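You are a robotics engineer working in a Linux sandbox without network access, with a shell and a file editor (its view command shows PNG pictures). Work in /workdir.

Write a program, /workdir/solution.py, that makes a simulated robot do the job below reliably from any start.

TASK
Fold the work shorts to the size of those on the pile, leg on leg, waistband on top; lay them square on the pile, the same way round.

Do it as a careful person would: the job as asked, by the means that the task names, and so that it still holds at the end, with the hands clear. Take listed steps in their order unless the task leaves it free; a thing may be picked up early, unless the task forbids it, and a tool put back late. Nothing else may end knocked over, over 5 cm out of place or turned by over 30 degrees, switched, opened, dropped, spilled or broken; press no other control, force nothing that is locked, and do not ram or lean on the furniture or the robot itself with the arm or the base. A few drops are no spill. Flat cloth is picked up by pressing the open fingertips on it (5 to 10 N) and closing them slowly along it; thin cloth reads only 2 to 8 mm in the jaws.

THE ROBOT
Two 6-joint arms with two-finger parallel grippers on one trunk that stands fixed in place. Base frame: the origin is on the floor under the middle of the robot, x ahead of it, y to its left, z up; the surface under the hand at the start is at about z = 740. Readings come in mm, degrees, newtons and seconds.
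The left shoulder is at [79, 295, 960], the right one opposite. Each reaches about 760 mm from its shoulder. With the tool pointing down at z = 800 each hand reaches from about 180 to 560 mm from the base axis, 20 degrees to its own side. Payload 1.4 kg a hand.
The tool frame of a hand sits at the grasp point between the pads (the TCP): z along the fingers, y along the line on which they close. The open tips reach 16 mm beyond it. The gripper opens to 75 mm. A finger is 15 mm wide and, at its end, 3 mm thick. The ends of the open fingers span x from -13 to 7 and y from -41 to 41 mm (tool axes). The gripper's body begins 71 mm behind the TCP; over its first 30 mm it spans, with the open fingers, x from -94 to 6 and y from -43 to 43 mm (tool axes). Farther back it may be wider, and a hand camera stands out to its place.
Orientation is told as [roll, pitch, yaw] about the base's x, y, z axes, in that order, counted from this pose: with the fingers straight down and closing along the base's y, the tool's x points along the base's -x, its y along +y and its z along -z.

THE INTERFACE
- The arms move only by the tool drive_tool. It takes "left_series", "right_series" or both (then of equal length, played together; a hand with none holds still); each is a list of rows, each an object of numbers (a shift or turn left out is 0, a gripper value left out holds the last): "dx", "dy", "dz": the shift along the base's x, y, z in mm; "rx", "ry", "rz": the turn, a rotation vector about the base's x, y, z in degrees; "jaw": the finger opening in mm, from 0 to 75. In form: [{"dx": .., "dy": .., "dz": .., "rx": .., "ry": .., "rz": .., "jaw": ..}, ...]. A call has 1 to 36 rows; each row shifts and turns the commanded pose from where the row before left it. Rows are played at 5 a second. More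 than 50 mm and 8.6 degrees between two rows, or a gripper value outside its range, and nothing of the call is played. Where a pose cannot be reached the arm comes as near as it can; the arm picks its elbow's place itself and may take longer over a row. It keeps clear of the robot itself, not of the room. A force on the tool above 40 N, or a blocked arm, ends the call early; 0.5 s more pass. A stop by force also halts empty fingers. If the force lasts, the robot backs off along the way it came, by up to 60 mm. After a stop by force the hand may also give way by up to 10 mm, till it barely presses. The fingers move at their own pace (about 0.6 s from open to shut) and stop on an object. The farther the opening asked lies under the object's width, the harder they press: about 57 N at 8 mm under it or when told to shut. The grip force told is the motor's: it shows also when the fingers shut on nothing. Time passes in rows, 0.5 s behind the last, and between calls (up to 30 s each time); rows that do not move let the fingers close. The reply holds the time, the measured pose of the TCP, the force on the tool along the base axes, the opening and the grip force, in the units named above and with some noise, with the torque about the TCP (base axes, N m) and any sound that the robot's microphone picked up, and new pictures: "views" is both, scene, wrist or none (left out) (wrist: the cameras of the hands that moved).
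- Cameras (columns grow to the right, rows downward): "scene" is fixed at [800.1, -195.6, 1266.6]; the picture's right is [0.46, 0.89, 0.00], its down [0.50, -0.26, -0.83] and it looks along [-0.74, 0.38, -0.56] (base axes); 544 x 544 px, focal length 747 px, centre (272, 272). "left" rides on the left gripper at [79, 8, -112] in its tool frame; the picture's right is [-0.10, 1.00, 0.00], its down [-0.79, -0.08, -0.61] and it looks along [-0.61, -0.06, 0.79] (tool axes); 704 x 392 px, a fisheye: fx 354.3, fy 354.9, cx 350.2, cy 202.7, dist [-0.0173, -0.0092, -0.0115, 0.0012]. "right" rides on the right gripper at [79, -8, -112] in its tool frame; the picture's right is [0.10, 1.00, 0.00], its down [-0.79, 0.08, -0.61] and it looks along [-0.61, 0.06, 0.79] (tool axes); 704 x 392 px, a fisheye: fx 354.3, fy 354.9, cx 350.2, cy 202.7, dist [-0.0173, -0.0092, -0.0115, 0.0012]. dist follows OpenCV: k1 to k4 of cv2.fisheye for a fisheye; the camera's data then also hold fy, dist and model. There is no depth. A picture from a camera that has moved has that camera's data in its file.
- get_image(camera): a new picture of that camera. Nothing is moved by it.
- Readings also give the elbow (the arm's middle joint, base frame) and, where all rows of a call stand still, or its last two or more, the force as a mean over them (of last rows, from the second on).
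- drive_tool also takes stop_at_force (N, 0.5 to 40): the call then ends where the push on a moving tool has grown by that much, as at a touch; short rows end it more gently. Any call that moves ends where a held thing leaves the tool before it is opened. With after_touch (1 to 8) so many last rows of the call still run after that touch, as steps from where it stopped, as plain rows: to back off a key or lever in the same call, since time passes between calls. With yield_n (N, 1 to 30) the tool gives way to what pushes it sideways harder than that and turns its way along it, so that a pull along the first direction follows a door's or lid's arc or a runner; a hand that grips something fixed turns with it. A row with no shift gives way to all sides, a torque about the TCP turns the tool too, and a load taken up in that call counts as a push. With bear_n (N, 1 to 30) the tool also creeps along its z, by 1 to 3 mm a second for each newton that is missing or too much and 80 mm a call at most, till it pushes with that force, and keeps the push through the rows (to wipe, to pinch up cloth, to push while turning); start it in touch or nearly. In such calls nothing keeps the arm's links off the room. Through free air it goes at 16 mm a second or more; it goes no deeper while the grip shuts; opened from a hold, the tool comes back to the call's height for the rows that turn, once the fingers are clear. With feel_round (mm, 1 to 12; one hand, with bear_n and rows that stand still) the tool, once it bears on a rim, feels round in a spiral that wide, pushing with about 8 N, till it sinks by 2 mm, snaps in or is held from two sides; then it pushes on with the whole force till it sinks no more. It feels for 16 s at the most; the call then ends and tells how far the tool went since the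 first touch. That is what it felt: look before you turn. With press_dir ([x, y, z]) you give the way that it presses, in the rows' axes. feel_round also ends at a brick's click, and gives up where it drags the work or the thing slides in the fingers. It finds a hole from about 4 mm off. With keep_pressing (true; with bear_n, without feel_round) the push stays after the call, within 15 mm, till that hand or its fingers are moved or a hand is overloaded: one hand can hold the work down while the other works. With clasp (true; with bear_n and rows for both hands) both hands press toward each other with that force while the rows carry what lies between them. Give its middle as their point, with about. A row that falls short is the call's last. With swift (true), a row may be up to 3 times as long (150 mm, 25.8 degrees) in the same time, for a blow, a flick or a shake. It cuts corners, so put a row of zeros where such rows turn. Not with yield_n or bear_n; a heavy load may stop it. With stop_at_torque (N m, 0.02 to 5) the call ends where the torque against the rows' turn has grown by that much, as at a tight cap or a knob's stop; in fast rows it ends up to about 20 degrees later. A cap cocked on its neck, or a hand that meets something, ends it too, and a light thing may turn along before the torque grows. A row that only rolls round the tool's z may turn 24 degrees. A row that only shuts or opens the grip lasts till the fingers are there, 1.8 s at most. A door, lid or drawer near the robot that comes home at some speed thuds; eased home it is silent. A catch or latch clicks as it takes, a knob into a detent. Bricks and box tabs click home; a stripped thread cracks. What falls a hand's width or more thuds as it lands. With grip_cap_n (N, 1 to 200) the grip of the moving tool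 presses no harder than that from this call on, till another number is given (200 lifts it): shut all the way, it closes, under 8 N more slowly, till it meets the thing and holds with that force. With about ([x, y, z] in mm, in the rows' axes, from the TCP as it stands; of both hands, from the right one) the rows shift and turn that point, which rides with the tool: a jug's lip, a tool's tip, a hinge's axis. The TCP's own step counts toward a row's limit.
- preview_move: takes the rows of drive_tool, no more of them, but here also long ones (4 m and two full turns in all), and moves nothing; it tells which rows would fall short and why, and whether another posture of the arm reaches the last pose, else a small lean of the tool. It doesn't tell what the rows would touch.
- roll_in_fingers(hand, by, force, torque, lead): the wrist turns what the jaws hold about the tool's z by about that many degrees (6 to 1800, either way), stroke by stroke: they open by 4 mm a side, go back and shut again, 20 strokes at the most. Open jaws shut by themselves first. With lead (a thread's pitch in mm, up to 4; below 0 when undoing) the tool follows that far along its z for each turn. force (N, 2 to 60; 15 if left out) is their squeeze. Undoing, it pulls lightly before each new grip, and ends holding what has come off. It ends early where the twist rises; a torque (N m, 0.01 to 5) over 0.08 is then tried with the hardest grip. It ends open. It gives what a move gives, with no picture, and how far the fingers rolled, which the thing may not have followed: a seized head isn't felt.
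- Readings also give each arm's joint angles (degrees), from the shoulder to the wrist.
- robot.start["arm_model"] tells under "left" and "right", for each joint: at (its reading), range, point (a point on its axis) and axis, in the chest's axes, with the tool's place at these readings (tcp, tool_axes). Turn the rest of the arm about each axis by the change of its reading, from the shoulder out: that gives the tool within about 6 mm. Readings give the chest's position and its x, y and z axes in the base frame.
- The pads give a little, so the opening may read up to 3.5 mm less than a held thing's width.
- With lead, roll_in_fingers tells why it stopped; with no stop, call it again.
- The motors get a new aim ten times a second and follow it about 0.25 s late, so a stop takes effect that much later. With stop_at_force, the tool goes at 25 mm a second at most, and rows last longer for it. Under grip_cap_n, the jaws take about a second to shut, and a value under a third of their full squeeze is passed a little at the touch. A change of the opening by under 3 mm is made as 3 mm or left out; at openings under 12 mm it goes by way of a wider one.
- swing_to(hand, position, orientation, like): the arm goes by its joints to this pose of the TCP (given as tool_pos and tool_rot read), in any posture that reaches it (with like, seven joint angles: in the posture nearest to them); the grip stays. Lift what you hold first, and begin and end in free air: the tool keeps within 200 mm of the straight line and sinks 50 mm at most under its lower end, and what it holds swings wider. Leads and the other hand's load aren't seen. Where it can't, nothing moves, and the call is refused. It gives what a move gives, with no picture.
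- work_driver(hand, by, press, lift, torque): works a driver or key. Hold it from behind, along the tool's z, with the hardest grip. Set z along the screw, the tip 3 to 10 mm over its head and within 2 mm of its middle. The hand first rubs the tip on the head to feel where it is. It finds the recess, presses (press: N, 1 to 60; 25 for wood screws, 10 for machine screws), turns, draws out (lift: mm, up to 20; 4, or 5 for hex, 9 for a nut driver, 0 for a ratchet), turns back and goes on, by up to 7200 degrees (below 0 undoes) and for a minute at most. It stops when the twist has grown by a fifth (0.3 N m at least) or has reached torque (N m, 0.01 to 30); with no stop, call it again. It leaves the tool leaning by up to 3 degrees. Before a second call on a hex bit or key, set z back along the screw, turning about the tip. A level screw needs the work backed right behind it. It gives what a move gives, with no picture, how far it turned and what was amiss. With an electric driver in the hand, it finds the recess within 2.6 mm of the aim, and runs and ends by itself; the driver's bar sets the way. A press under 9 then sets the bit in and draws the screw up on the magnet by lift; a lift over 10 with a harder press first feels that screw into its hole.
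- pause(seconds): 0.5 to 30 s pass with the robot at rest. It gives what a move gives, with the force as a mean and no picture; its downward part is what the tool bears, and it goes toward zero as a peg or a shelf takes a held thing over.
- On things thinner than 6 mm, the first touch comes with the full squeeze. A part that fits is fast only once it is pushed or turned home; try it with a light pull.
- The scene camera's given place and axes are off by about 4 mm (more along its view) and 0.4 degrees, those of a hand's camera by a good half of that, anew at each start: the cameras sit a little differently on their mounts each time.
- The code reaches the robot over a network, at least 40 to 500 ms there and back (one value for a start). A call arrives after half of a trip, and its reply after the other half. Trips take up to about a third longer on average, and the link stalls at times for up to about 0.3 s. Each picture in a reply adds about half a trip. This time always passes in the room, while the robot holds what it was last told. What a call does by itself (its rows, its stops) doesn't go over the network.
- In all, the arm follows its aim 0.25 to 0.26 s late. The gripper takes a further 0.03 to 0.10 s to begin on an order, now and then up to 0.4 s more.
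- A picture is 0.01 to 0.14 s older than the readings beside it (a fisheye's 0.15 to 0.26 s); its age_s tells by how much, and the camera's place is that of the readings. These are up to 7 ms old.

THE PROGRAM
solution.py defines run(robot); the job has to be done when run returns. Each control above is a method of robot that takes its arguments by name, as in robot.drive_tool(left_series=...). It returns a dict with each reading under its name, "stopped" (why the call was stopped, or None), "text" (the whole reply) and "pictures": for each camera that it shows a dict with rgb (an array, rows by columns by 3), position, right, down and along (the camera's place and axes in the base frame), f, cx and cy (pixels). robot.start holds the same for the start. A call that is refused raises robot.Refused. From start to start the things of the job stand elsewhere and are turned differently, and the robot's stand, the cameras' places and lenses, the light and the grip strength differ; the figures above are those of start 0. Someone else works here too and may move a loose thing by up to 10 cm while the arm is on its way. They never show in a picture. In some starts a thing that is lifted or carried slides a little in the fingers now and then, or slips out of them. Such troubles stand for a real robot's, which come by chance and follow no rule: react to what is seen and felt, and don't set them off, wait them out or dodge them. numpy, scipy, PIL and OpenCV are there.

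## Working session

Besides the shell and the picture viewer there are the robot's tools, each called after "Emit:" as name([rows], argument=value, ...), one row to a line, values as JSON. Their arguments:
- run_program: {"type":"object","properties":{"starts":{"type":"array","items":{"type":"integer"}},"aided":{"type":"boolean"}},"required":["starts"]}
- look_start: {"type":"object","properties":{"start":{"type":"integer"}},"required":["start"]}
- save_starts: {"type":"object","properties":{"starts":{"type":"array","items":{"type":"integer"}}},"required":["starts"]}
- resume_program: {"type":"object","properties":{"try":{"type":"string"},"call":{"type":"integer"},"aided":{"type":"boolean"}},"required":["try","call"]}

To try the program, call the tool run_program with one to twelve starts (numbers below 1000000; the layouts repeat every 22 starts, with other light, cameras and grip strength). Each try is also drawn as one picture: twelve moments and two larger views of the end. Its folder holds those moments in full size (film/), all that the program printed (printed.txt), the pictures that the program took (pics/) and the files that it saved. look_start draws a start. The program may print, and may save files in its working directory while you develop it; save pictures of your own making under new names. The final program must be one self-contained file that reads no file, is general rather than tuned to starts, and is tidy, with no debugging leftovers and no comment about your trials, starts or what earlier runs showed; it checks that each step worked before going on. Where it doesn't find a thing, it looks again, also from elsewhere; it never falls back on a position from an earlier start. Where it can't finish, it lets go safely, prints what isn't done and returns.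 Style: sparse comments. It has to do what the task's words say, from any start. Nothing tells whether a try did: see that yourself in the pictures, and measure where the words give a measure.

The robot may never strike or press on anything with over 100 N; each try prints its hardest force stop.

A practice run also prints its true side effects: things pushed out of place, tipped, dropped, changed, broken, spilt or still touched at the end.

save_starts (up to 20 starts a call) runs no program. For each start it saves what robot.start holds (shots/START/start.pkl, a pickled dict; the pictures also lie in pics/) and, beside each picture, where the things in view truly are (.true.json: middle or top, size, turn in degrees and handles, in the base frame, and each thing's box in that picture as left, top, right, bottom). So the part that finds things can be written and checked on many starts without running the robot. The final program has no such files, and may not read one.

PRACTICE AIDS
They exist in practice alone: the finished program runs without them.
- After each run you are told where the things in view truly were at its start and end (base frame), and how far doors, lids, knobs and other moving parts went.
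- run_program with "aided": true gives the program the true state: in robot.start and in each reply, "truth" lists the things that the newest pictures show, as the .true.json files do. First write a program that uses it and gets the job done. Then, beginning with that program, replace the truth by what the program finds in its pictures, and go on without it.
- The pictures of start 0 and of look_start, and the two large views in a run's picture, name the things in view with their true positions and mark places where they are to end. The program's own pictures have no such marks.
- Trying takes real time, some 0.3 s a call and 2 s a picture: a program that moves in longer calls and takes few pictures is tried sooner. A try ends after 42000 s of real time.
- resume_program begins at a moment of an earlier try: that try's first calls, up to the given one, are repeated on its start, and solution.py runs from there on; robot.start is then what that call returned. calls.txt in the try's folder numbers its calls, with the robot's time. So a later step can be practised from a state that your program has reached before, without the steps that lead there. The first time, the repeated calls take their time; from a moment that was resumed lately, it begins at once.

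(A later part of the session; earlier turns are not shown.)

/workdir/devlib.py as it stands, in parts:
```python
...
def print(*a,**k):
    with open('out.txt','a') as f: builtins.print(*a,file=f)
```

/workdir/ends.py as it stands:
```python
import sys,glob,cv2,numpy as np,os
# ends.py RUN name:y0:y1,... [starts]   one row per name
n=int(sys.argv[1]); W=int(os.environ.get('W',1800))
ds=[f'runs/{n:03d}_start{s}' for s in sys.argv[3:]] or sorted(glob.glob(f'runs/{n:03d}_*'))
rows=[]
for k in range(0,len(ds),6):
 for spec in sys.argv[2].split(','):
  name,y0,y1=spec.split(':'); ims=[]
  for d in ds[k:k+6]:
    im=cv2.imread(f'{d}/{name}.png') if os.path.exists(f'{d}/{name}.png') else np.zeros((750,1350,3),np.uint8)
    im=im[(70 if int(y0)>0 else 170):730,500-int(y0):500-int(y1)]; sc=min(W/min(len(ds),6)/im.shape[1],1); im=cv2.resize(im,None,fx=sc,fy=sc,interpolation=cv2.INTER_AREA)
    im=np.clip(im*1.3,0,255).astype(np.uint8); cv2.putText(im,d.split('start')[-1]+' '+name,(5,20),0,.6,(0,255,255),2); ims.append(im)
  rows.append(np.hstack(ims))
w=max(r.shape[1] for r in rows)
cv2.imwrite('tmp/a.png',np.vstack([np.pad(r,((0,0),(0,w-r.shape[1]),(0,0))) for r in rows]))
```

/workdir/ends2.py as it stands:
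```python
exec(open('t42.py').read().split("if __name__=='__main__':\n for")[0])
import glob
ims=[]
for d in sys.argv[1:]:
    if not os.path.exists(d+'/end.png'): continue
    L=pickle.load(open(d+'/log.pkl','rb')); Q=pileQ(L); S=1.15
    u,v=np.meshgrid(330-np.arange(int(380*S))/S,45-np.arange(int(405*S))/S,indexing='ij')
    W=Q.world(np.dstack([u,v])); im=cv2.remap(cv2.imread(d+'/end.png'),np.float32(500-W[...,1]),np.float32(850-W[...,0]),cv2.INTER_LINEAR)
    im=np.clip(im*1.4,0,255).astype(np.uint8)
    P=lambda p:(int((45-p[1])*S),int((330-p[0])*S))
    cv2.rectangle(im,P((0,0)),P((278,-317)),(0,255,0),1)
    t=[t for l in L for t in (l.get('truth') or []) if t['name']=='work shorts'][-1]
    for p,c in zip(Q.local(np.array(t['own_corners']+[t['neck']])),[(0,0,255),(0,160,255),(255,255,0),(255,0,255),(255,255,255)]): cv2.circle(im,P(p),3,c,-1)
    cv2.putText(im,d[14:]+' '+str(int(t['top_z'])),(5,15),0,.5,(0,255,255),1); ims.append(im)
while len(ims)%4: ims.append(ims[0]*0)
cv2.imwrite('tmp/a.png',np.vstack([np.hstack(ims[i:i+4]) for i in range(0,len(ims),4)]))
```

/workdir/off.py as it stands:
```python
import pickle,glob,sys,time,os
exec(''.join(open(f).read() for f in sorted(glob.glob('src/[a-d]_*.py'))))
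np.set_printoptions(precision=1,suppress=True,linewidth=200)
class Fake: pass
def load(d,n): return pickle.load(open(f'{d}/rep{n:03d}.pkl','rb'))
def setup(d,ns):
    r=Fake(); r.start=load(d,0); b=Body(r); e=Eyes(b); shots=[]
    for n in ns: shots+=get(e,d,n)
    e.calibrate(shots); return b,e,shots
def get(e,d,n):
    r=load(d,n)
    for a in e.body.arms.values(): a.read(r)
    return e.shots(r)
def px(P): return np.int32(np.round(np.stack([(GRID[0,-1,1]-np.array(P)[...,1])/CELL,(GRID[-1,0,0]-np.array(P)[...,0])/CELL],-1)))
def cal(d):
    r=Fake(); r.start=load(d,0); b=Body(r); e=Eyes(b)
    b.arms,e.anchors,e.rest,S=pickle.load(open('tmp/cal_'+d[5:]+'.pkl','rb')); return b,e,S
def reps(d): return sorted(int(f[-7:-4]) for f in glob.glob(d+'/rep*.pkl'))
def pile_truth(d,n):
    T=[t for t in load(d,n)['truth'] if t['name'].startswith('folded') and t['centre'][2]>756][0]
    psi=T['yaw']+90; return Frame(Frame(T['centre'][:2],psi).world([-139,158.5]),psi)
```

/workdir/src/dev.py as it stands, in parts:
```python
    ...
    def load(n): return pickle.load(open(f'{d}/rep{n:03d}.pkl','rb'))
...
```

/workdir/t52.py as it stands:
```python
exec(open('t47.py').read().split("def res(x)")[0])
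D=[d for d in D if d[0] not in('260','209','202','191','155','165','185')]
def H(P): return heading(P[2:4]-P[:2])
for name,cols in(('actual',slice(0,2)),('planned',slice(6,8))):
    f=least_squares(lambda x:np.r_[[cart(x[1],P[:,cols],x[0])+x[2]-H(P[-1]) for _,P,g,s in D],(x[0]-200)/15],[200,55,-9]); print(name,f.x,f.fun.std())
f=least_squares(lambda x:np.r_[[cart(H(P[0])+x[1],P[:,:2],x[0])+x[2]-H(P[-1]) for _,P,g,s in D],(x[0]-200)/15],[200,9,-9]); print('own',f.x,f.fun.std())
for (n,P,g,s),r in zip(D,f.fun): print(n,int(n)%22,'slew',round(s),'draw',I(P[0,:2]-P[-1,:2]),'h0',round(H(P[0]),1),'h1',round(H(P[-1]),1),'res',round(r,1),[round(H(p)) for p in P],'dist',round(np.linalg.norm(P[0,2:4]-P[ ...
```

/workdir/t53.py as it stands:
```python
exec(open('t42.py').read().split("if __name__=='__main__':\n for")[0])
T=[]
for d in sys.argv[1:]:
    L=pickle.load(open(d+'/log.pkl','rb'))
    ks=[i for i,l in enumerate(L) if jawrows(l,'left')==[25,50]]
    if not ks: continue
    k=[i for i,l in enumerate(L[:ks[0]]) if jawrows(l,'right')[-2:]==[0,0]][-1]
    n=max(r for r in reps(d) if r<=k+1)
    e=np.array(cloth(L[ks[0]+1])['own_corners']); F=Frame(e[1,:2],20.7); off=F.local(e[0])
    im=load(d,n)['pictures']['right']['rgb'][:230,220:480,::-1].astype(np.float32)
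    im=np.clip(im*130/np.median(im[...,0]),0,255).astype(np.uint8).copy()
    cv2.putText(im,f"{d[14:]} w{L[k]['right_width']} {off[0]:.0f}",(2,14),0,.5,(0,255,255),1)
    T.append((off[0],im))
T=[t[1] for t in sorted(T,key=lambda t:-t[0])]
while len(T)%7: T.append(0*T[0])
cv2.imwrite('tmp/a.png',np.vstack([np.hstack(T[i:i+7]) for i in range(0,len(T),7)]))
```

```bash
cd /workdir && python3 t53.py runs/035_* && cp tmp/a.png tmp/b.png; python3 t40.py runs/035_*; python3 ends.py 35 half:380:-220; cp tmp/a.png tmp/c.png; python3 ends2.py runs/035_*; sed -n 1,140p runs/035_start276/out.txt | grep -v "^   T" | cut -c1-170
```

```text
035_start276 before [  0.6 577. ] roll -0.5 after [  1.7 516. ] 4.4 -> hem [ 74.8 186.6] | waist 3.0 [38.4 11.1]
035_start278 before [ -3.7 560. ] roll -0.1 after [-15. 470.] 4.8 -> hem [ 8.5 22.5] | waist 6.0 [-47.4  50. ]
035_start280 before [ -1.3 567. ] roll -0.3 after [ -3.7 488. ] 3.7 -> hem [3.4 6.2] | waist -0.0 [-3.  11.8]
035_start281 before [ -4.2 571. ] roll -0.1 after [ -3.1 488. ] 4.0 -> hem [-26.   21.6] | waist 11.0 [-17.5 -18. ]
035_start283 before [  0.6 509. ] roll 0.0 after [ -2.7 497. ] 7.0 -> hem [-5.6 10.7] | waist 4.0 [-6.7 -0.7]
035_start284 before [ -2.6 566. ] roll -0.1 after [ -2.3 487. ] 3.7 -> hem [-5.6 10.7] | waist 5.0 [-7.1  3.8]
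035_start286 before [ -6.3 589. ] roll 0.1 after [ -5.1 508. ] 3.5 -> hem [-13.9  25.5] | waist -3.0 [-12.8  11.3]
035_start288 before [ -5.4 562. ] roll -0.4 after [ -7.1 486. ] 9.9 -> hem [37.  15.9] | waist -1.0 [-23.1  -7.3]
035_start289 before [ -3. 563.] roll 0.3 after [ -1.5 485. ] 3.6 -> hem [-3.1 17.2] | waist -2.0 [-17.6   9.9]
035_start290 before [ -2.3 575. ] roll 0.3 after [ -4.1 494. ] 5.1 -> hem [-23.   26.9] | waist 5.0 [-21.1   3.7]
035_start292 before [  0.8 574. ] roll -0.1 after [  1.1 492. ] 3.8 -> hem [1.2 6. ] | waist -0.0 [-1.6  7. ]
035_start295 before [ -5. 577.] roll 0.3 after [ -3.2 493. ] 4.1 -> hem [-20.1  20.4] | waist 8.0 [-15.2  -0.7]
#1 t 5.1 real 13 rows 8 gap 230 
    l [518.8 200.3 932.6] err[-1.3  0.2 -2.4][0.  0.4 0.3] F[-5.4, 1.5, -0.9] w75.2 g0.0
    r [ 520.7 -202.   936.1] err[ 0.7 -2.   1.1][-0.1  0.1 -0.8] F[-7.0, -1.5, -1.1] w75.2 g0.1
#2 t 10.8 real 33 rows 11 gap 541 
    l [296.6 449.3 958.4] err[-3.4 -0.7 -1.6][-0.4  0.5  0.4] F[3.7, 1.2, 1.8] w75.2 g0.0
    r [ 310.1 -453.7  955.3] err[10.1 -3.7 -4.7][-1.1 -2.1 -0.4] F[4.8, -1.1, -0.1] w75.2 g0.1
#3 t 17.9 real 56 rows 14 gap 261 
    l [309.6 229.4 957.7] err[-0.4 -0.6 -2.3][ 0.   0.3 -0. ] F[4.8, -0.9, 1.2] w75.2 g0.1
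    r [ 308.4 -230.4  958. ] err[-1.6 -0.3 -2. ][-0.4  0.4 -0.2] F[4.6, 0.8, 1.4] w75.2 g0.0
>> find_open
OPEN [191.8  77.8] 0.2 len 479 crotch 184.2 gap [ 0.  54.6] wall -682.0 ([[-1, 319], [-3, -315], [478, -197], [478, 196], [478, 1]], 758.0)
>> approach
#4 t 25.4 real 77 rows 14 gap 175 
    r [383.8  25.8 870.5] err[-4.2 -2.5 -1.5][-0.2  0.5  2.7] F[-5.3, -5.7, -2.6] w75.2 g0.1
    l [516.8 362.4 919.9] err[-3.3  3.2 -0.2][ 0.9  0.9 -0.5] F[-5.7, -1.2, -1.5] w75.2 g0.1
#5 t 27.1 real 79 rows 4 gap 146 
    r [386.5  77.1 785.4] err[-1.5 -1.3 -1.6][-0.4  0.2  0.3] F[-4.8, -7.0, 0.0] w75.2 g0.1
AWAY 1102 [0. 0. 0.]
>> pinch
#6 t 30.3 real 85 rows 2 gap 156 
    r [383.2  76.1 759.1] err[-4.9 -2.3 -0.9][-0.8  0.5  0.1] F[0.1, -1.0, 0.9] w63.2 g0.0
#7 t 31.4 real 86 rows 1 gap 154 
    r [388.4  78.3 758.5] err[ 0.3 -0.1 -1.5][ 0.  -0.2 -0.1] F[-7.1, -7.2, 1.5] w63.2 g0.1
#8 t 33.1 real 91 rows 4 gap 166 
    r [383.3  73.7 739.2] err[-4.7 -4.6 -2.8][-1.1  0.8 -0.2] F[-1.7, -1.6, 4.6] w63.2 g0.0
#9 t 34.6 real 112 rows 3 gap 166 
    r [381.8  73.9 738.1] err[-6.2 -4.5 -3.9][-1.2  1.  -0.2] F[-0.3, 1.1, 9.1] w63.2 g0.6
#10 t 37.2 real 149 rows 5 gap 169 
    r [383.1  70.1 737.5] err[-4.9 -8.2 -4.5][-1.6  1.3 -0.4] F[-0.2, 1.5, 11.2] w2.4 g51.4
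#11 t 38.7 real 166 rows 3 gap 162 
    r [382.3  69.  764.2] err[-0.9 -1.1 -3.4][-0.5  0.  -0.3] F[3.3, 3.8, -0.9] w2.4 g51.5
GRIP {'right': ([383.0, 70.0, 738.0], [0.0, -0.0, 0.0], 2.4)}
#12 t 40.0 real 182 rows 2 gap 167 
    r [381.3  69.5 750.6] err[-1.9 -0.6 -0.9][-0.4  0.1 -0.2] F[-0.8, 0.4, 1.8] w2.4 g51.1
#13 t 41.5 real 195 rows 2 gap 168 
    r [382.1  69.2 747.7] err[-1.  -0.9 -3.8][-0.4  0.1 -0.2] F[-0.2, 0.9, 0.8] w40.4 g0.0
#14 t 43.0 real 196 rows 3 gap 150 
    r [387.6  71.  805.2] err[ 4.4  0.9 -2.3][ 0.2 -0.6 -0.1] F[-0.1, 0.8, -0.7] w40.4 g0.1
>> find_open
>> look_over
#15 t 45.9 real 199 rows 8 gap 210 
    l [461.2 276.5 975.3] err[-1.5 -2.7  0.3][-0.2 -0.2 -0.1] F[-7.3, 0.9, -3.7] w13.6 g0.1
    r [ 470.5 -118.4  973.6] err[ 7.8  2.5 -1.4][ 0.5 -2.1 -0.5] F[0.3, 1.4, -2.9] w14.4 g0.1
#16 t 52.4 real 212 rows 10 gap 159 
    l [302.1 279.1 973. ] err[-5.6 -0.1 -2. ][0.3 1.8 0.2] F[3.8, -0.6, 1.8] w13.6 g0.0
    r [ 305.7 -151.   972.4] err[-2.1 -0.2 -2.6][-0.2  0.3 -0.4] F[2.4, 2.0, 1.6] w14.4 g0.1
OPEN [190.9  75.9] 0.2 len 475 crotch 13.1 gap [0.8 4.5] wall -682.0 ([[-5, 293], [-10, -285], [466, -196], [467, 195], [476, 0]], 767.0)
>> approach
#17 t 61.1 real 226 rows 13 gap 205 
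    r [253.7  26.8 869.6] err[ 0.9 -4.2 -2.4][-0.  -0.5  2.4] F[-3.9, -5.2, -1.0] w74.8 g0.0
    l [514.8 360.9 918.2] err[-5.2  3.7 -1.8][ 1.   0.8 -0.4] F[-5.6, -2.0, -1.6] w74.4 g0.0
#18 t 62.9 real 228 rows 4 gap 172 
    r [251.5  79.6 784.7] err[-1.4 -1.4 -2.3][-0.3 -0.3  0.3] F[-3.2, -5.2, 0.7] w74.8 g0.1
AWAY 1292 [0. 0. 0.]
>> pinch
#19 t 66.2 real 234 rows 2 gap 176 
    r [248.8  78.7 758.1] err[-4.1 -2.3 -1.9][-0.7  0.5 -0. ] F[-0.5, 1.5, 1.4] w71.6 g0.1
#20 t 67.2 real 234 rows 1 gap 177 
    r [255.   81.7 757.6] err[ 2.1  0.8 -2.4][ 0.3 -0.2 -0.1] F[-3.4, -5.2, 0.8] w71.6 g0.1
#21 t 68.7 real 239 rows 3 gap 181 
    r [251.   79.1 741.3] err[-1.9 -1.9 -0.6][-0.4  0.6 -0.1] F[0.9, 1.1, 4.8] w71.6 g0.0
#22 t 70.1 real 254 rows 3 gap 181 
    r [250.7  78.9 739.8] err[-2.2 -2.1 -2.2][-0.5  0.5  0.1] F[2.2, 2.9, 10.1] w71.6 g0.0
#23 t 73.4 real 302 rows 5 gap 183 
    r [247.6  74.3 739.7] err[-5.3 -6.6 -2.3][-1.4  1.4 -0. ] F[-0.7, -1.3, 9.1] w4.4 g50.9
#24 t 74.8 real 328 rows 3 gap 178 
    r [245.7  74.3 770.6] err[-2.  -0.   0.9][-0.1  0.5 -0.2] F[3.1, 3.9, -0.6] w4.4 g50.8
GRIP {'right': ([248.0, 74.0, 740.0], [0.0, -21.0, 0.0], 4.4)}
#25 t 76.9 real 358 rows 4 gap 226 
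    r [245.5  68.3 758.2] err[-2.1 -6.  -3.5][-2.8  0.8 -0.7] F[1.9, 3.4, -2.2] w4.4 g51.0
#26 t 79.6 real 397 rows 9 gap 86 
    l [633.3  66.8 786.2] err[-3.2 -8.  -0.8][-0.2  0.2 -2.2] F[-10.0, 4.3, -0.6] w74.4 g0.1
>> pinch
#27 t 80.9 real 415 rows 2 gap 75 
    l [632.6  67.3 762.9] err[-3.9 -7.6  2.9][-0.   0.5 -0.4] F[0.0, -0.5, 1.7] w74.4 g0.0
#28 t 82.1 real 434 rows 1 gap 74 
    l [633.4  75.3 749.7] err[ -3.1   0.5 -10.3][0.1 0.4 0. ] F[8.8, -5.2, -0.5] w74.4 g0.0
#29 t 83.8 real 461 rows 4 gap 73 
    l [633.7  75.3 746.5] err[-2.8  0.5  4.4][ 0.2  0.3 -0.2] F[-3.6, 1.1, 5.8] w74.4 g0.0
#30 t 85.4 real 486 rows 3 gap 71 
    l [631.8  75.5 742.5] err[-4.7  0.7  0.5][ 0.3  0.8 -0.3] F[-1.2, 0.7, 10.7] w74.4 g0.0
#31 t 89.0 real 535 rows 5 gap 71 
    l [634.5  74.  742.5] err[-2.  -0.8  0.5][-0.1  0.1 -0.4] F[-3.0, 0.8, 11.8] w7.2 g40.4
#32 t 90.7 real 560 rows 4 gap 78 
    l [635.3  70.4 768. ] err[ 0.7 -3.7 -4.5][-0.1  0.1 -0.6] F[-0.1, -0.1, -3.4] w7.2 g39.8
GRIP {'left': ([635.0, 74.0, 743.0], [0.0, 33.0, 0.0], 7.2)}
#33 t 97.3 real 684 rows 26 gap 124 
    l [653.8 -72.  969.1] err[-2.8 -7.6  8.1][-0.7 -0.6 -1. ] F[-9.8, 6.6, -3.3] w5.6 g31.5
    r [ 343.2 -265.6 1028.8] err[ 3.2  4.4 -3.2][ 0.7 -0.2 -0.3] F[4.0, 3.8, 1.0] w4.0 g51.1
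#34 t 99.8 real 730 rows 6 gap 120 
    l [645.6  -2.6 921.7] err[ 2.9 -6.5  0.7][-1.5 -0.6 -0.2] F[5.3, -4.5, -0.7] w5.6 g31.3
    r [ 328.5 -194.3  990.7] err[ 7.5 -0.2 -0.3][ 0.1 -1.7  0.8] F[-2.8, -2.6, -3.8] w4.0 g50.9
#35 t 103.0 real 801 rows 10 gap 71 
    l [615.3 146.2 879.8] err[-2.3 -3.4 -6.2][-1.2  1.   0.2] F[8.9, -4.6, -0.1] w5.6 g32.2
    r [284.5 -32.  902.6] err[ 3.4  2.5 -4.4][ 1.  -1.5  0.7] F[-3.8, -4.7, -2.0] w4.0 g51.1
#36 t 107.0 real 904 rows 12 gap 95 
    l [584.2 275.3 758.7] err[-5.9 -3.2 -1.3][-0.3  1.1 -0.5] F[0.3, -1.0, 1.7] w5.6 g30.3
    r [248.8 110.8 760.6] err[3.8 0.8 0.6][ 0.5 -1.2  0.8] F[-2.3, -3.0, 1.8] w4.0 g51.0
#37 t 108.7 real 940 rows 2 gap 96 
    l [588.9 278.5 760.5] err[-1.2  0.   0.5][-0.  -0.1 -0.3] F[-0.3, -0.5, 1.6] w50.4 g0.0
    r [247.2 112.9 759.2] err[ 2.2  2.9 -0.8][ 0.7 -0.6  0. ] F[-4.7, -8.0, 1.1] w50.0 g0.1
#38 t 111.3 real 969 rows 7 gap 97 
```

View /workdir/tmp/a.png

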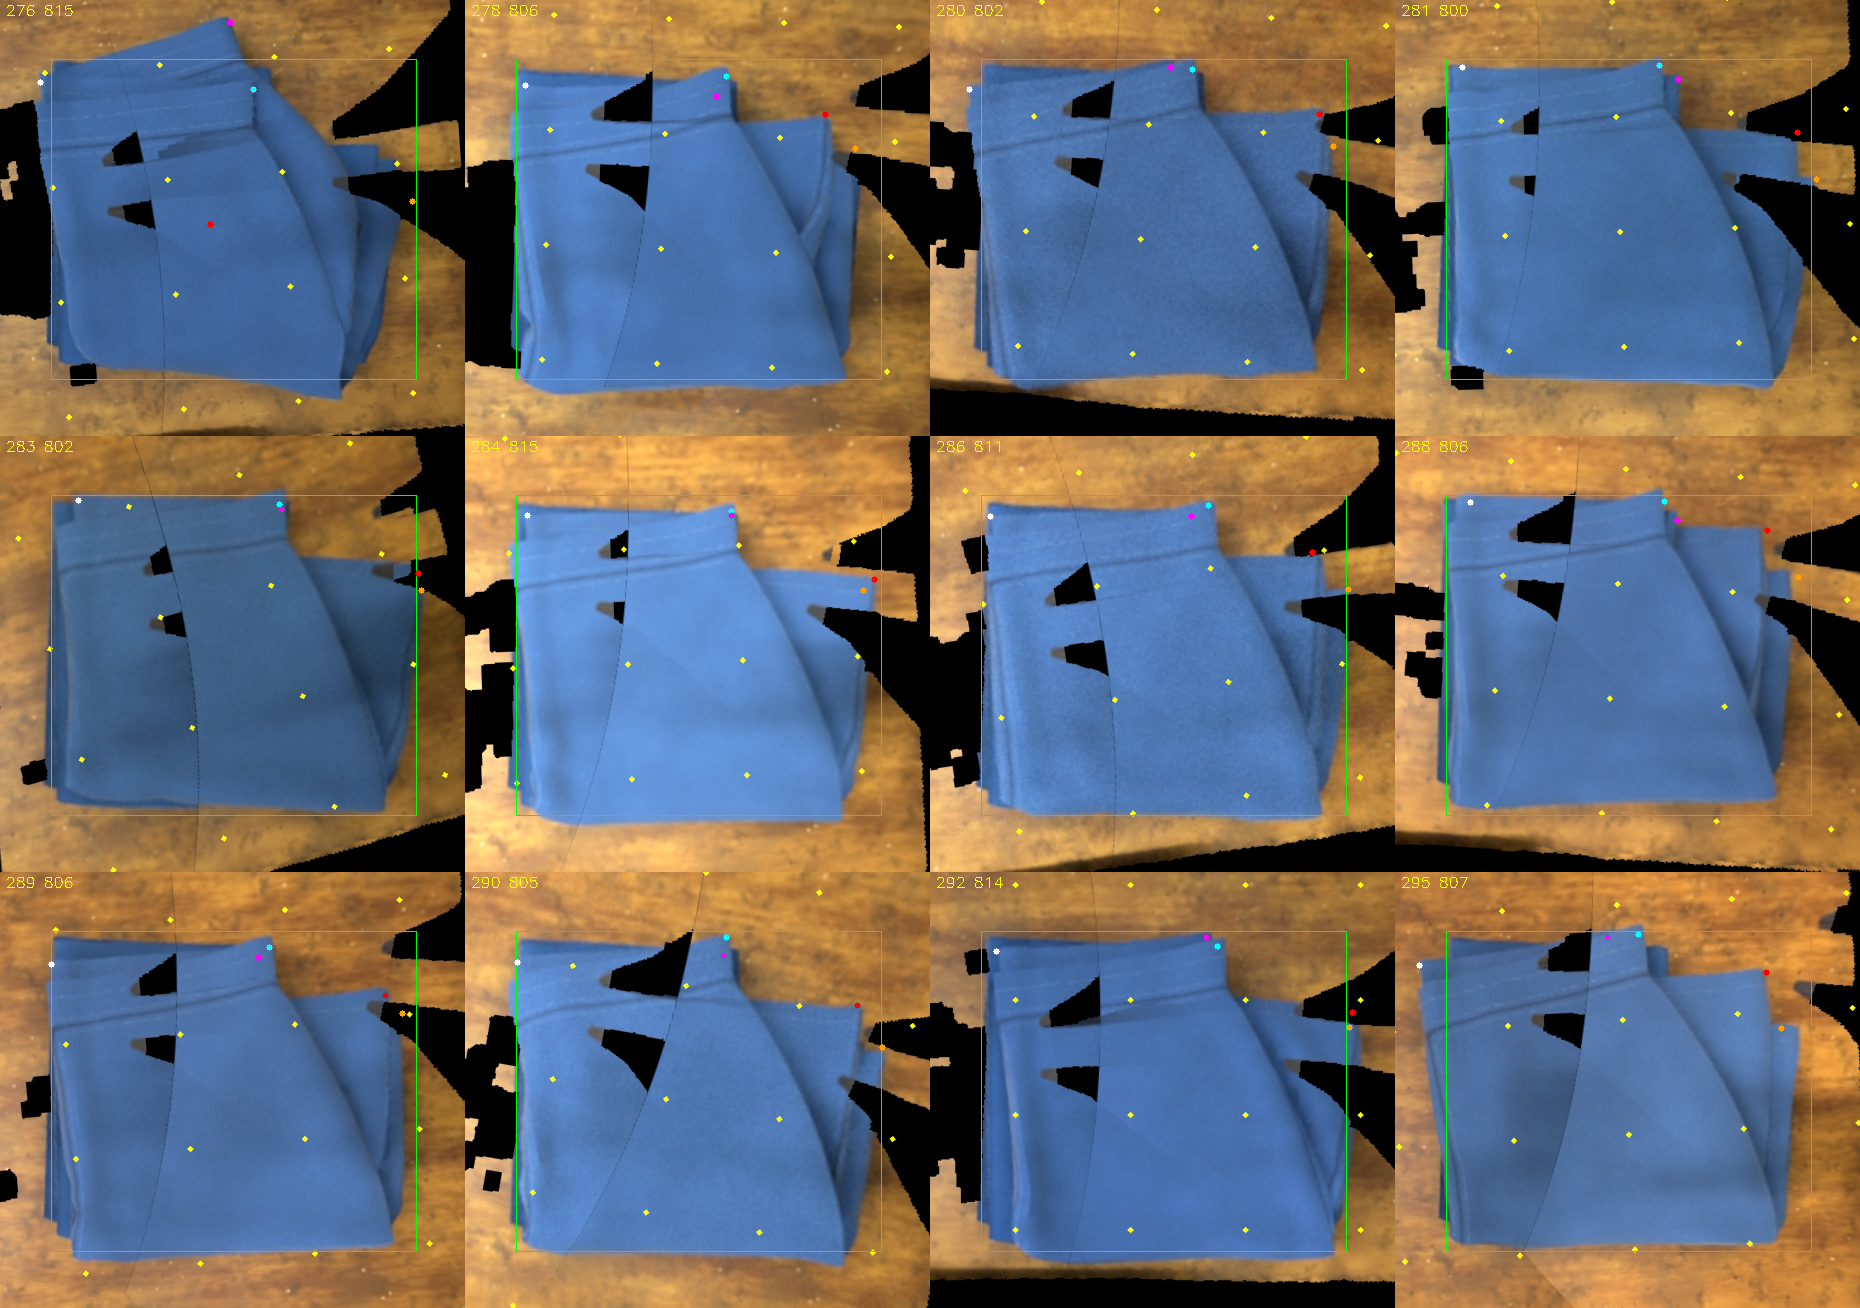

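View /workdir/tmp/b.png

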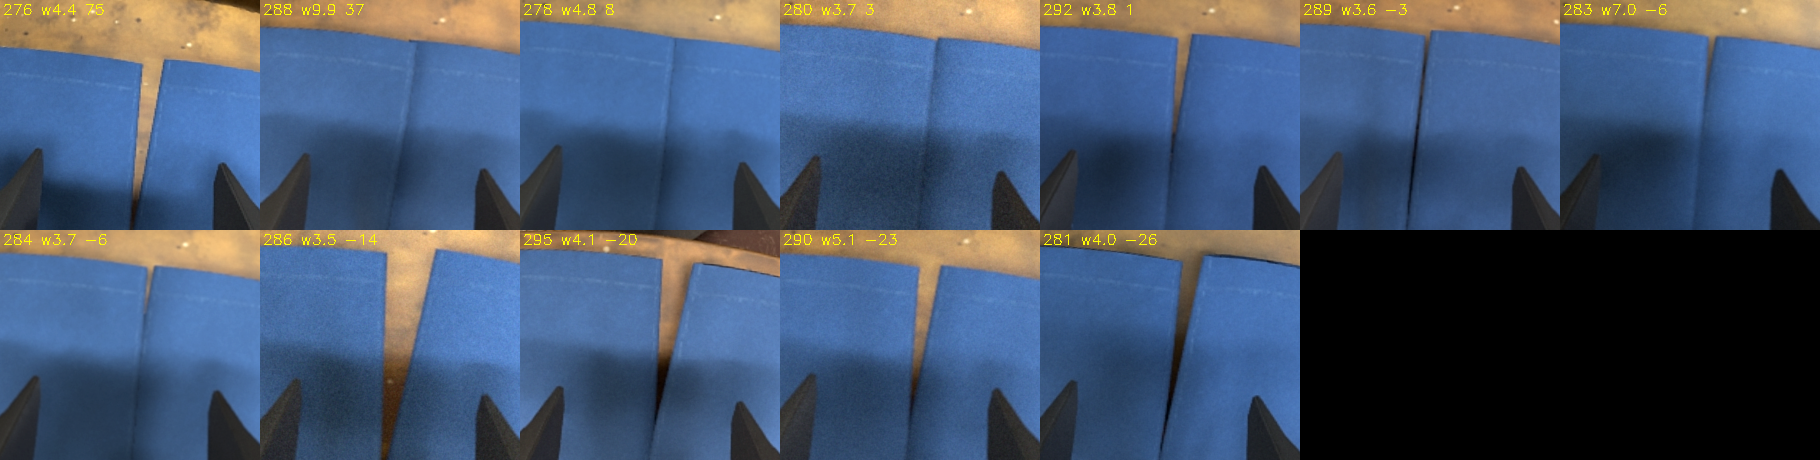

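View /workdir/tmp/c.png

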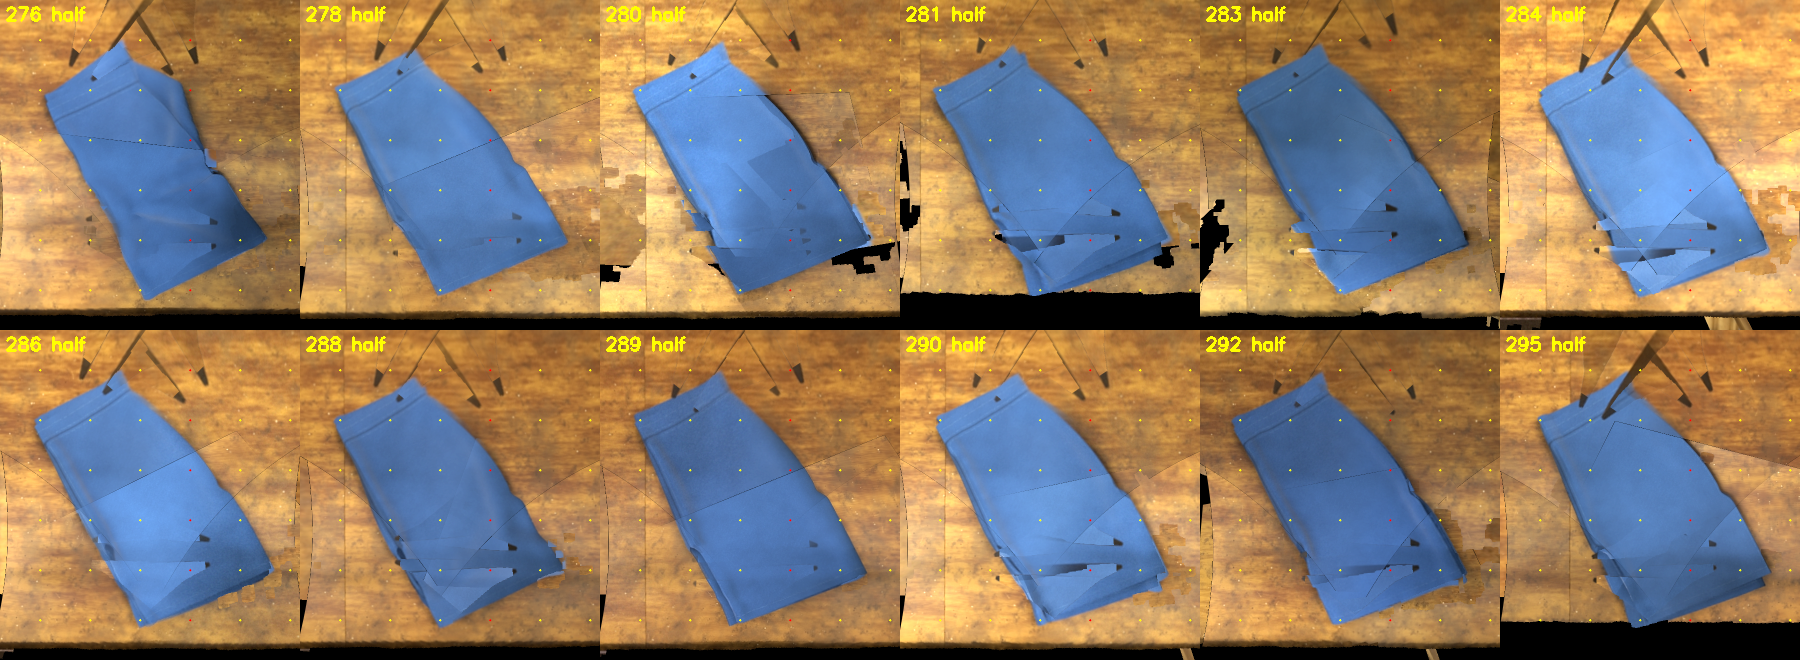

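```bash
cd /workdir && python3 t52.py runs/035_*; python3 t42.py runs/035_* | cut -c1-330; python3 - <<'E'
import pickle,glob,numpy as np
np.set_printoptions(precision=1,suppress=True,linewidth=200)
R={}
for f in sorted(glob.glob('tmp/off_0*.pkl')):
    k=int(f[17:-4]); o=pickle.load(open(f,'rb')); R.setdefault(k%22,[]).append((k,o))
for l in sorted(R):
    for k,o in R[l]: print(l,k,o['left'],o['right'])
E
```

```text
actual [210.4  37.2   5.1] 2.1484651478119177
planned [210.8  37.9   4.7] 2.139026110069192
own [210.2  -0.7   0.4] 1.0555606471664454
276 12 slew 15 draw [40,50] h0 47.0 h1 49.5 res -1.5 [47, 48, 49, 49, 49] dist 329 338
278 14 slew 29 draw [40,49] h0 43.4 h1 46.7 res -1.5 [43, 46, 46, 47, 47] dist 320 329
280 16 slew 5 draw [67,86] h0 47.6 h1 50.1 res -0.8 [48, 49, 49, 50, 50] dist 329 339
281 17 slew 30 draw [41,53] h0 43.2 h1 44.7 res 0.9 [43, 45, 45, 44, 44, 45] dist 328 341
283 19 slew 47 draw [38,53] h0 41.8 h1 43.6 res 1.3 [42, 43, 43, 43, 44] dist 318 330
284 20 slew 35 draw [65,89] h0 43.1 h1 46.5 res 1.1 [43, 45, 46, 47, 45, 46] dist 323 330
286 0 slew 14 draw [37,49] h0 44.4 h1 46.4 res -0.1 [44, 46, 46, 46, 46] dist 328 335
288 2 slew 9 draw [48,63] h0 42.3 h1 43.6 res 1.7 [42, 44, 43, 44, 44] dist 315 325
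289 3 slew 45 draw [48,66] h0 45.8 h1 49.4 res -1.3 [46, 49, 49, 49, 49] dist 324 331
290 4 slew 17 draw [41,50] h0 47.1 h1 48.1 res -0.1 [47, 49, 49, 48, 47, 48] dist 320 335
292 6 slew -2 draw [57,73] h0 44.1 h1 46.1 res 0.7 [44, 46, 46, 46, 46] dist 325 334
295 9 slew 44 draw [105,170] h0 50.8 h1 51.6 res -0.4 [51, 59, 63, 57, 52, 52] dist 338 349
035 276 12 grip s197 n[229,51]w[257,-130]h[-158,-181] | L[91,-2,804]R[139,-195,800] 14d n[212,57]w[242,-119]h[110,-186] | L[95,-1,801]R[79,-197,798] -4d n[205,61]w[235,-110]h[102,-180] | R[39,-247] n[259,10]w[281,-165]h[145,-226]
035 278 14 grip s208 n[249,23]w[240,-125]h[-198,-283] | L[90,8,801]R[186,-175,797] 28d n[228,16]w[220,-153]h[171,-254] | L[82,3,801]R[70,-197,797] -4d n[218,32]w[221,-134]h[182,-238] | R[29,-248] n[255,-8]w[255,-178]h[216,-281]
035 280 16 grip s206 n[244,42]w[263,-144]h[-202,-294] | L[113,38,805]R[126,-167,804] 4d n[219,38]w[228,-148]h[161,-267] | L[111,39,795]R[102,-163,801] -2d n[211,50]w[225,-134]h[176,-257] | R[35,-249] n[252,11]w[270,-174]h[217,-300]
035 281 17 grip s205 n[253,31]w[263,-146]h[-208,-281] | L[92,1,802]R[190,-174,803] 29d n[232,29]w[234,-150]h[138,-266] | L[91,-2,803]R[70,-199,801] -6d n[214,50]w[230,-126]h[167,-251] | R[29,-253] n[271,-13]w[267,-194]h[194,-314]
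035 283 19 grip s202 n[227,28]w[236,-152]h[-179,-285] | L[93,7,796]R[237,-138,805] 45d n[231,18]w[230,-157]h[148,-286] | L[92,1,800]R[73,-196,798] -5d n[216,35]w[224,-138]h[170,-262] | R[36,-251] n[274,-24]w[268,-199]h[203,-320]
035 284 20 grip s206 n[246,36]w[262,-143]h[-207,-281] | L[123,44,802]R[232,-125,798] 33d n[224,34]w[232,-144]h[148,-271] | L[113,38,795]R[98,-157,798] -4d n[220,39]w[221,-135]h[172,-252] | R[34,-248] n[261,-10]w[263,-187]h[201,-306]
035 286 0 grip s204 n[244,40]w[259,-141]h[-207,-285] | L[84,-3,806]R[131,-197,800] 14d n[220,35]w[220,-141]h[162,-255] | L[88,-1,802]R[68,-198,799] -6d n[210,52]w[226,-129]h[184,-245] | R[30,-250] n[260,-7]w[265,-190]h[213,-303]
035 288 2 grip s207 n[243,24]w[252,-151]h[-175,-287] | L[99,18,798]R[125,-184,798] 7d n[237,5]w[220,-162]h[175,-260] | L[94,17,797]R[85,-181,796] -3d n[223,24]w[223,-146]h[187,-246] | R[37,-245] n[272,-21]w[265,-195]h[227,-292]
035 289 3 grip s208 n[250,33]w[258,-149]h[-207,-286] | L[106,15,805]R[241,-128,800] 43d n[206,47]w[224,-138]h[156,-258] | L[97,10,800]R[82,-184,798] -5d n[207,56]w[217,-127]h[182,-237] | R[34,-251] n[250,0]w[260,-185]h[215,-297]
035 290 4 grip s204 n[225,33]w[240,-149]h[-183,-279] | L[92,2,801]R[140,-196,800] 14d n[211,38]w[225,-135]h[151,-264] | L[79,-2,805]R[71,-197,796] -2d n[206,49]w[232,-124]h[168,-252] | R[29,-249] n[251,-1]w[265,-181]h[196,-307]
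035 292 6 grip s209 n[241,50]w[262,-135]h[-200,-288] | L[100,18,816]R[87,-180,804] -4d n[221,41]w[230,-144]h[168,-265] | L[96,18,813]R[87,-180,804] -3d n[223,38]w[230,-146]h[167,-267] | R[30,-254] n[261,-13]w[269,-200]h[202,-321]
035 295 9 grip s207 n[249,44]w[260,-141]h[-207,-285] | L[150,118,796]R[295,-27,801] 45d n[211,51]w[234,-126]h[166,-266] | L[151,117,795]R[138,-78,795] -4d n[197,78]w[231,-96]h[175,-234] | R[33,-250] n[249,24]w[274,-153]h[218,-285]
0 0 [-0.1  0.1 -0.3 -3.8 -1.6 -1.5] [ 0.2  0.  -0.6 -1.6 -0.8  1.6]
0 110 [-0.1 -0.1  0.2 -4.2 -1.4 -1.3] [ 0.3 -0.1 -1.7 -0.5 -0.9  1.8]
0 132 [-0.  -0.1 -1.3 -2.9 -1.5 -1.8] [ 0.1 -0.2 -2.1  0.  -0.8  1.4]
0 198 [ 0.1 -0.  -0.7 -3.6 -1.6 -1.2] [ 0.   0.  -1.9 -0.4 -0.7  1.4]
0 286 [-0.  -0.  -0.  -4.3 -1.5 -1.5] [-0.1  0.   0.  -2.6 -0.7  1.3]
1 111 [-0.   0.1 -1.2  0.2 -1.1 -0.5] [ 0.7 -0.2 -0.7 -0.6  2.1 -0. ]
1 133 [-0.2 -0.1 -0.4 -0.7 -1.3 -0.9] [ 0.4 -0.3  0.  -1.2  1.9 -0.3]
1 155 [-0.  -0.  -0.  -1.1 -1.1 -0.7] [ 0.4 -0.2 -1.9  0.7  1.8 -0. ]
1 177 [-0.  -0.2  0.6 -1.7 -1.3 -0.3] [ 0.3 -0.3 -2.1  1.1  2.  -0.1]
1 199 [-0.2  0.1  0.5 -1.7 -1.3 -0.9] [ 0.4 -0.3 -0.1 -0.9  1.7 -0.3]
1 221 [ 0.1 -0.1 -0.4 -0.4 -1.2 -0.7] [ 0.5 -0.1  0.3 -1.5  1.8  0.1]
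1 243 [-0.1 -0.1 -1.4  0.6 -1.3 -0.8] [ 0.6 -0.4 -0.7 -0.5  2.1  0.2]
2 156 [ 0.3 -0.1 -1.2 -4.4  0.3  1.2] [ 0.9  0.  -1.1 -1.   2.2  5.2]
2 200 [ 0.4 -0.1 -0.8 -4.3  0.5  0.9] [ 0.6  0.1 -0.2 -1.5  2.3  4.5]
2 288 [ 0.1 -0.2 -0.6 -4.6  0.3  1.1] [ 0.7  0.1 -1.3 -0.5  2.7  4.8]
3 113 [-0.2  0.1 -0.4  0.3 -1.2  2.2] [ 0.3 -0.1 -0.4  1.3 -0.3  6. ]
3 135 [-0.3  0.  -1.2  1.3 -1.3  2.3] [ 0.1 -0.1 -0.3  1.5 -0.4  5.1]
3 157 [-0.   0.2 -0.8  0.8 -1.5  2.6] [-0.   0.1  0.   0.5 -0.2  5.8]
3 179 [-0.  -0.1 -1.4  1.6 -1.5  2.4] [-0.  -0.1 -0.9  1.7 -0.2  5.5]
3 289 [-0.6  0.1  0.3 -0.  -1.3  2.4] [ 0.2 -0.1  0.   0.9 -0.4  5.4]
4 158 [-0.2  0.2 -0.6 -1.6 -1.5  5.7] [ 0.3  0.1 -0.2  1.   0.4 -0.6]
4 202 [-0.1  0.1  0.  -2.3 -1.5  5.3] [ 0.2 -0.2 -0.7  1.7  0.4 -0.1]
4 290 [ 0.1  0.2 -0.8 -1.4 -1.5  5.6] [ 0.5 -0.  -1.2  2.   0.1  0.1]
5 115 [-0.3  0.1 -0.3  2.  -2.9  2.8] [ 0.2 -0.2  0.2  1.7 -0.2  1.1]
5 137 [-0.3  0.3  0.8  0.9 -2.9  2.2] [-0.  -0.2 -0.5  2.3 -0.1  1.1]
5 203 [-0.5  0.   1.8 -0.1 -3.   2.3] [-0.1  0.1 -0.8  2.2 -0.2  0.7]
6 116 [ 0.6 -0.2 -0.3 -1.9  1.7 -3.1] [ 0.9 -0.1 -0.6  1.3  1.8  3.6]
6 182 [ 0.4 -0.1  0.1 -2.4  1.9 -3.1] [ 1.  -0.3 -0.9  1.6  1.9  3.6]
6 292 [ 0.7 -0.3 -0.7 -1.7  1.8 -3.2] [ 0.5 -0.1  0.7 -0.1  1.9  3.5]
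7 117 [-0.  -0.1  0.8  3.1 -0.3 -0.6] [ 0.3 -0.1  0.2  1.4  0.3  3.3]
7 161 [-0.1  0.   0.2  3.6 -0.3 -0.2] [ 0.5 -0.  -0.2  1.8  0.4  3.8]
7 205 [ 0.2 -0.  -0.4  4.2 -0.3  0.1] [ 0.3  0.  -0.2  1.5  0.2  3.5]
8 206 [ 0.7  0.1 -0.7  2.   2.   0.6] [ 0.2 -0.1 -1.7  0.3 -1.3  2.1]
9 119 [ 0.3  0.  -0.1  2.9 -1.2  1.5] [ 0.5 -0.1  0.2  1.1  2.   2.5]
9 141 [ 0.  -0.1  0.9  2.  -0.8  1.1] [ 0.2 -0.  -0.2  1.1  1.9  1.9]
9 163 [-0.1  0.   0.6  2.1 -1.   1.2] [ 0.5 -0.2  0.8  0.6  1.8  2.1]
9 185 [-0.   0.1  0.6  2.  -0.9  1. ] [ 0.4 -0.1 -0.9  2.   1.9  2.3]
9 229 [ 0.   0.  -0.   2.9 -0.9  1.5] [ 0.5 -0.1 -0.3  1.4  1.6  2.2]
9 251 [-0.3 -0.   0.4  2.4 -0.9  0.8] [ 0.4 -0.2  0.4  0.9  1.9  2. ]
9 273 [ 0.1  0.1  0.4  2.4 -1.1  1.5] [ 0.7 -0.2  0.   1.3  1.7  2.7]
9 295 [ 0.1  0.   1.4  1.4 -0.8  1. ] [ 0.4 -0.4 -1.3  2.5  1.6  2. ]
10 120 [-0.1  0.4  0.5  0.1 -0.2  6.8] [ 0.5  0.1 -0.6 -1.6  1.4  4.1]
10 142 [ 0.3  0.1 -0.5  1.5 -0.1  7.7] [ 0.2  0.  -1.1 -0.9  1.1  3.5]
10 164 [-0.1  0.   0.9 -0.  -0.3  7.4] [ 0.6  0.  -2.   0.2  1.5  4. ]
10 186 [ 0.1  0.2  0.   0.4 -0.2  7.5] [ 0.5  0.2 -1.5 -0.8  1.4  4.1]
10 208 [ 0.1 -0.1 -0.3  1.2 -0.3  7.1] [ 0.2  0.1 -0.6 -1.4  1.4  3.7]
11 11 [-0.1 -0.   0.1  2.7 -0.4  2. ] [ 0.2 -0.2 -0.4 -0.3 -1.1 -1.5]
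11 165 [-0.2 -0.1  0.7  1.8 -0.4  1.9] [ 0.2  0.  -0.9  0.1 -1.1 -1.2]
11 187 [ 0.1 -0.2 -0.3  2.9 -0.3  2.2] [-0.1 -0.1 -0.4 -0.4 -1.1 -1.6]
11 209 [-0.2 -0.  -0.   2.6 -0.4  1.9] [ 0.5 -0.  -0.6 -0.3 -0.9 -1. ]
11 231 [-0.2 -0.2  0.6  2.2 -0.4  1.7] [ 0.2  0.  -0.5 -0.4 -1.2 -1.5]
11 253 [-0.1 -0.   0.3  2.3 -0.5  1.8] [ 0.2 -0.1  0.3 -1.  -1.1 -1.5]
11 275 [ 0.1 -0.4 -0.7  3.5 -0.3  2. ] [-0.3 -0.4 -1.7  1.1 -1.  -1.6]
12 144 [-0.4  0.1  0.2  1.1  0.  -1.7] [ 0.3 -0.4 -0.2 11.1 -1.9 -1.3]
12 166 [-0.1  0.   1.3 -0.   0.3 -1.7] [ 0.4 -0.6 -3.4 14.3 -2.3 -1.1]
12 188 [-0.3  0.   0.3  1.4  0.3 -2.2] [ 0.3 -0.5 -1.8 12.6 -1.9 -1.3]
12 276 [ 0.   0.1  0.9  0.6  0.3 -1.9] [ 0.3 -0.3 -3.3 14.4 -2.1 -0.5]
13 211 [-0.1  0.   0.   2.4 -0.2  1.3] [ 0.4  0.1 -0.8  1.  -0.9  0.2]
14 102 [ 0.  -0.1  0.6 -2.4  1.1  0.9] [ 0.3 -0.2 -1.   1.7 -1.5 -0.5]
14 124 [ 0.4 -0.1 -2.4  0.6  1.1  1.7] [-0.  -0.   0.4 -0.  -1.5 -0.9]
14 146 [ 0.3  0.   0.5 -2.2  1.   1.6] [ 0.3 -0.1 -1.1  1.5 -1.5 -0.3]
14 278 [ 0.4  0.  -0.7 -1.   1.1  1.8] [ 0.1 -0.1 -1.2  1.7 -1.4 -0.8]
15 147 [-0.3  0.1  0.8  1.  -0.5  1.1] [ 0.  -0.1 -0.7 -1.1 -1.3 -0.7]
15 191 [ 0.1 -0.2  0.5  1.5 -0.7  1.5] [-0.2 -0.   0.3 -2.3 -1.  -0.8]
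15 213 [-0.2 -0.  -0.3  2.1 -0.5  1.2] [ 0.1 -0.3 -1.  -0.7 -1.1 -0.6]
16 148 [ 0.5  0.   0.1  1.2  1.6 -2.5] [ 0.2 -0.1 -0.3 -1.3 -0.5  1.1]
16 280 [ 0.4  0.1  0.6  0.9  1.5 -2.7] [ 0.4 -0.1 -0.4 -1.3 -0.4  1.2]
17 127 [-0.1 -0.1 -0.  -3.5 -1.2  2.5] [ 0.2 -0.  -1.6 -0.2  0.8 -4. ]
17 149 [-0.1  0.1  0.3 -4.4 -1.5  2.6] [ 0.3 -0.  -1.5 -0.4  0.7 -3.4]
17 215 [-0.   0.  -1.1 -2.9 -1.7  2.8] [ 0.3  0.1 -0.9 -1.2  0.8 -3.5]
17 237 [-0.1 -0.  -1.1 -2.5 -1.3  2.6] [ 0.3 -0.  -0.2 -1.3  0.9 -3.6]
17 259 [ 0.1 -0.1 -1.8 -1.9 -1.4  2.8] [ 0.3  0.1  0.3 -2.2  0.8 -3.4]
17 281 [-0.2 -0.  -0.4 -3.5 -1.3  3. ] [ 0.5 -0.1 -0.8 -1.   0.9 -3.5]
18 150 [ 0.5 -0.   0.6  2.9  2.3 -1.7] [ 0.3 -0.  -0.3 -1.3  1.1  0. ]
18 194 [ 0.3 -0.   0.4  3.3  2.1 -2. ] [ 0.3 -0.2 -0.8 -0.7  1.3 -0.3]
18 238 [ 0.6  0.  -0.1  3.9  2.3 -1.6] [ 0.4 -0.  -1.6 -0.1  1.1  0.1]
18 260 [ 0.7 -0.1 -2.1  5.6  2.5 -1.3] [ 0.6 -0.1  0.4 -2.1  1.3 -0.3]
19 129 [-0.1  0.1 -0.1 -0.2 -1.1 -0.6] [ 0.3  0.1  0.1 -5.1 -0.2  1.3]
19 173 [-0.2 -0.1 -0.7  0.8 -1.2 -1.2] [ 0.2 -0.1 -1.8 -3.2  0.   0.5]
19 195 [ 0.1  0.  -0.7  0.7 -1.2 -0.5] [-0.  -0.2 -0.7 -4.2  0.1  0.5]
19 283 [-0.3  0.  -0.  -0.5 -1.2 -0.8] [ 0.3  0.  -0.3 -4.5  0.1  0.9]
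20 130 [-0.3 -0.1  1.1  2.6 -2.7  3.1] [ 0.4 -0.2 -1.3  3.   1.2  2.7]
20 174 [-0.4 -0.2  1.2  2.4 -2.4  2.8] [ 0.5  0.  -0.6  2.5  1.2  2.4]
20 196 [-0.5 -0.1  1.2  2.5 -2.5  2.9] [ 0.6 -0.  -0.2  2.1  1.2  2.7]
20 284 [-0.2  0.   0.1  3.5 -2.7  2.7] [ 0.5  0.1 -0.7  2.5  1.1  2.9]
21 175 [-0.6 -0.1  0.9  1.4 -2.2 -0.8] [-0.3  0.1 -1.5  1.  -2.2  5.2]
21 197 [-0.3  0.2  0.3  1.6 -2.2 -0.3] [-0.3  0.1 -1.   0.4 -2.6  4.7]
```

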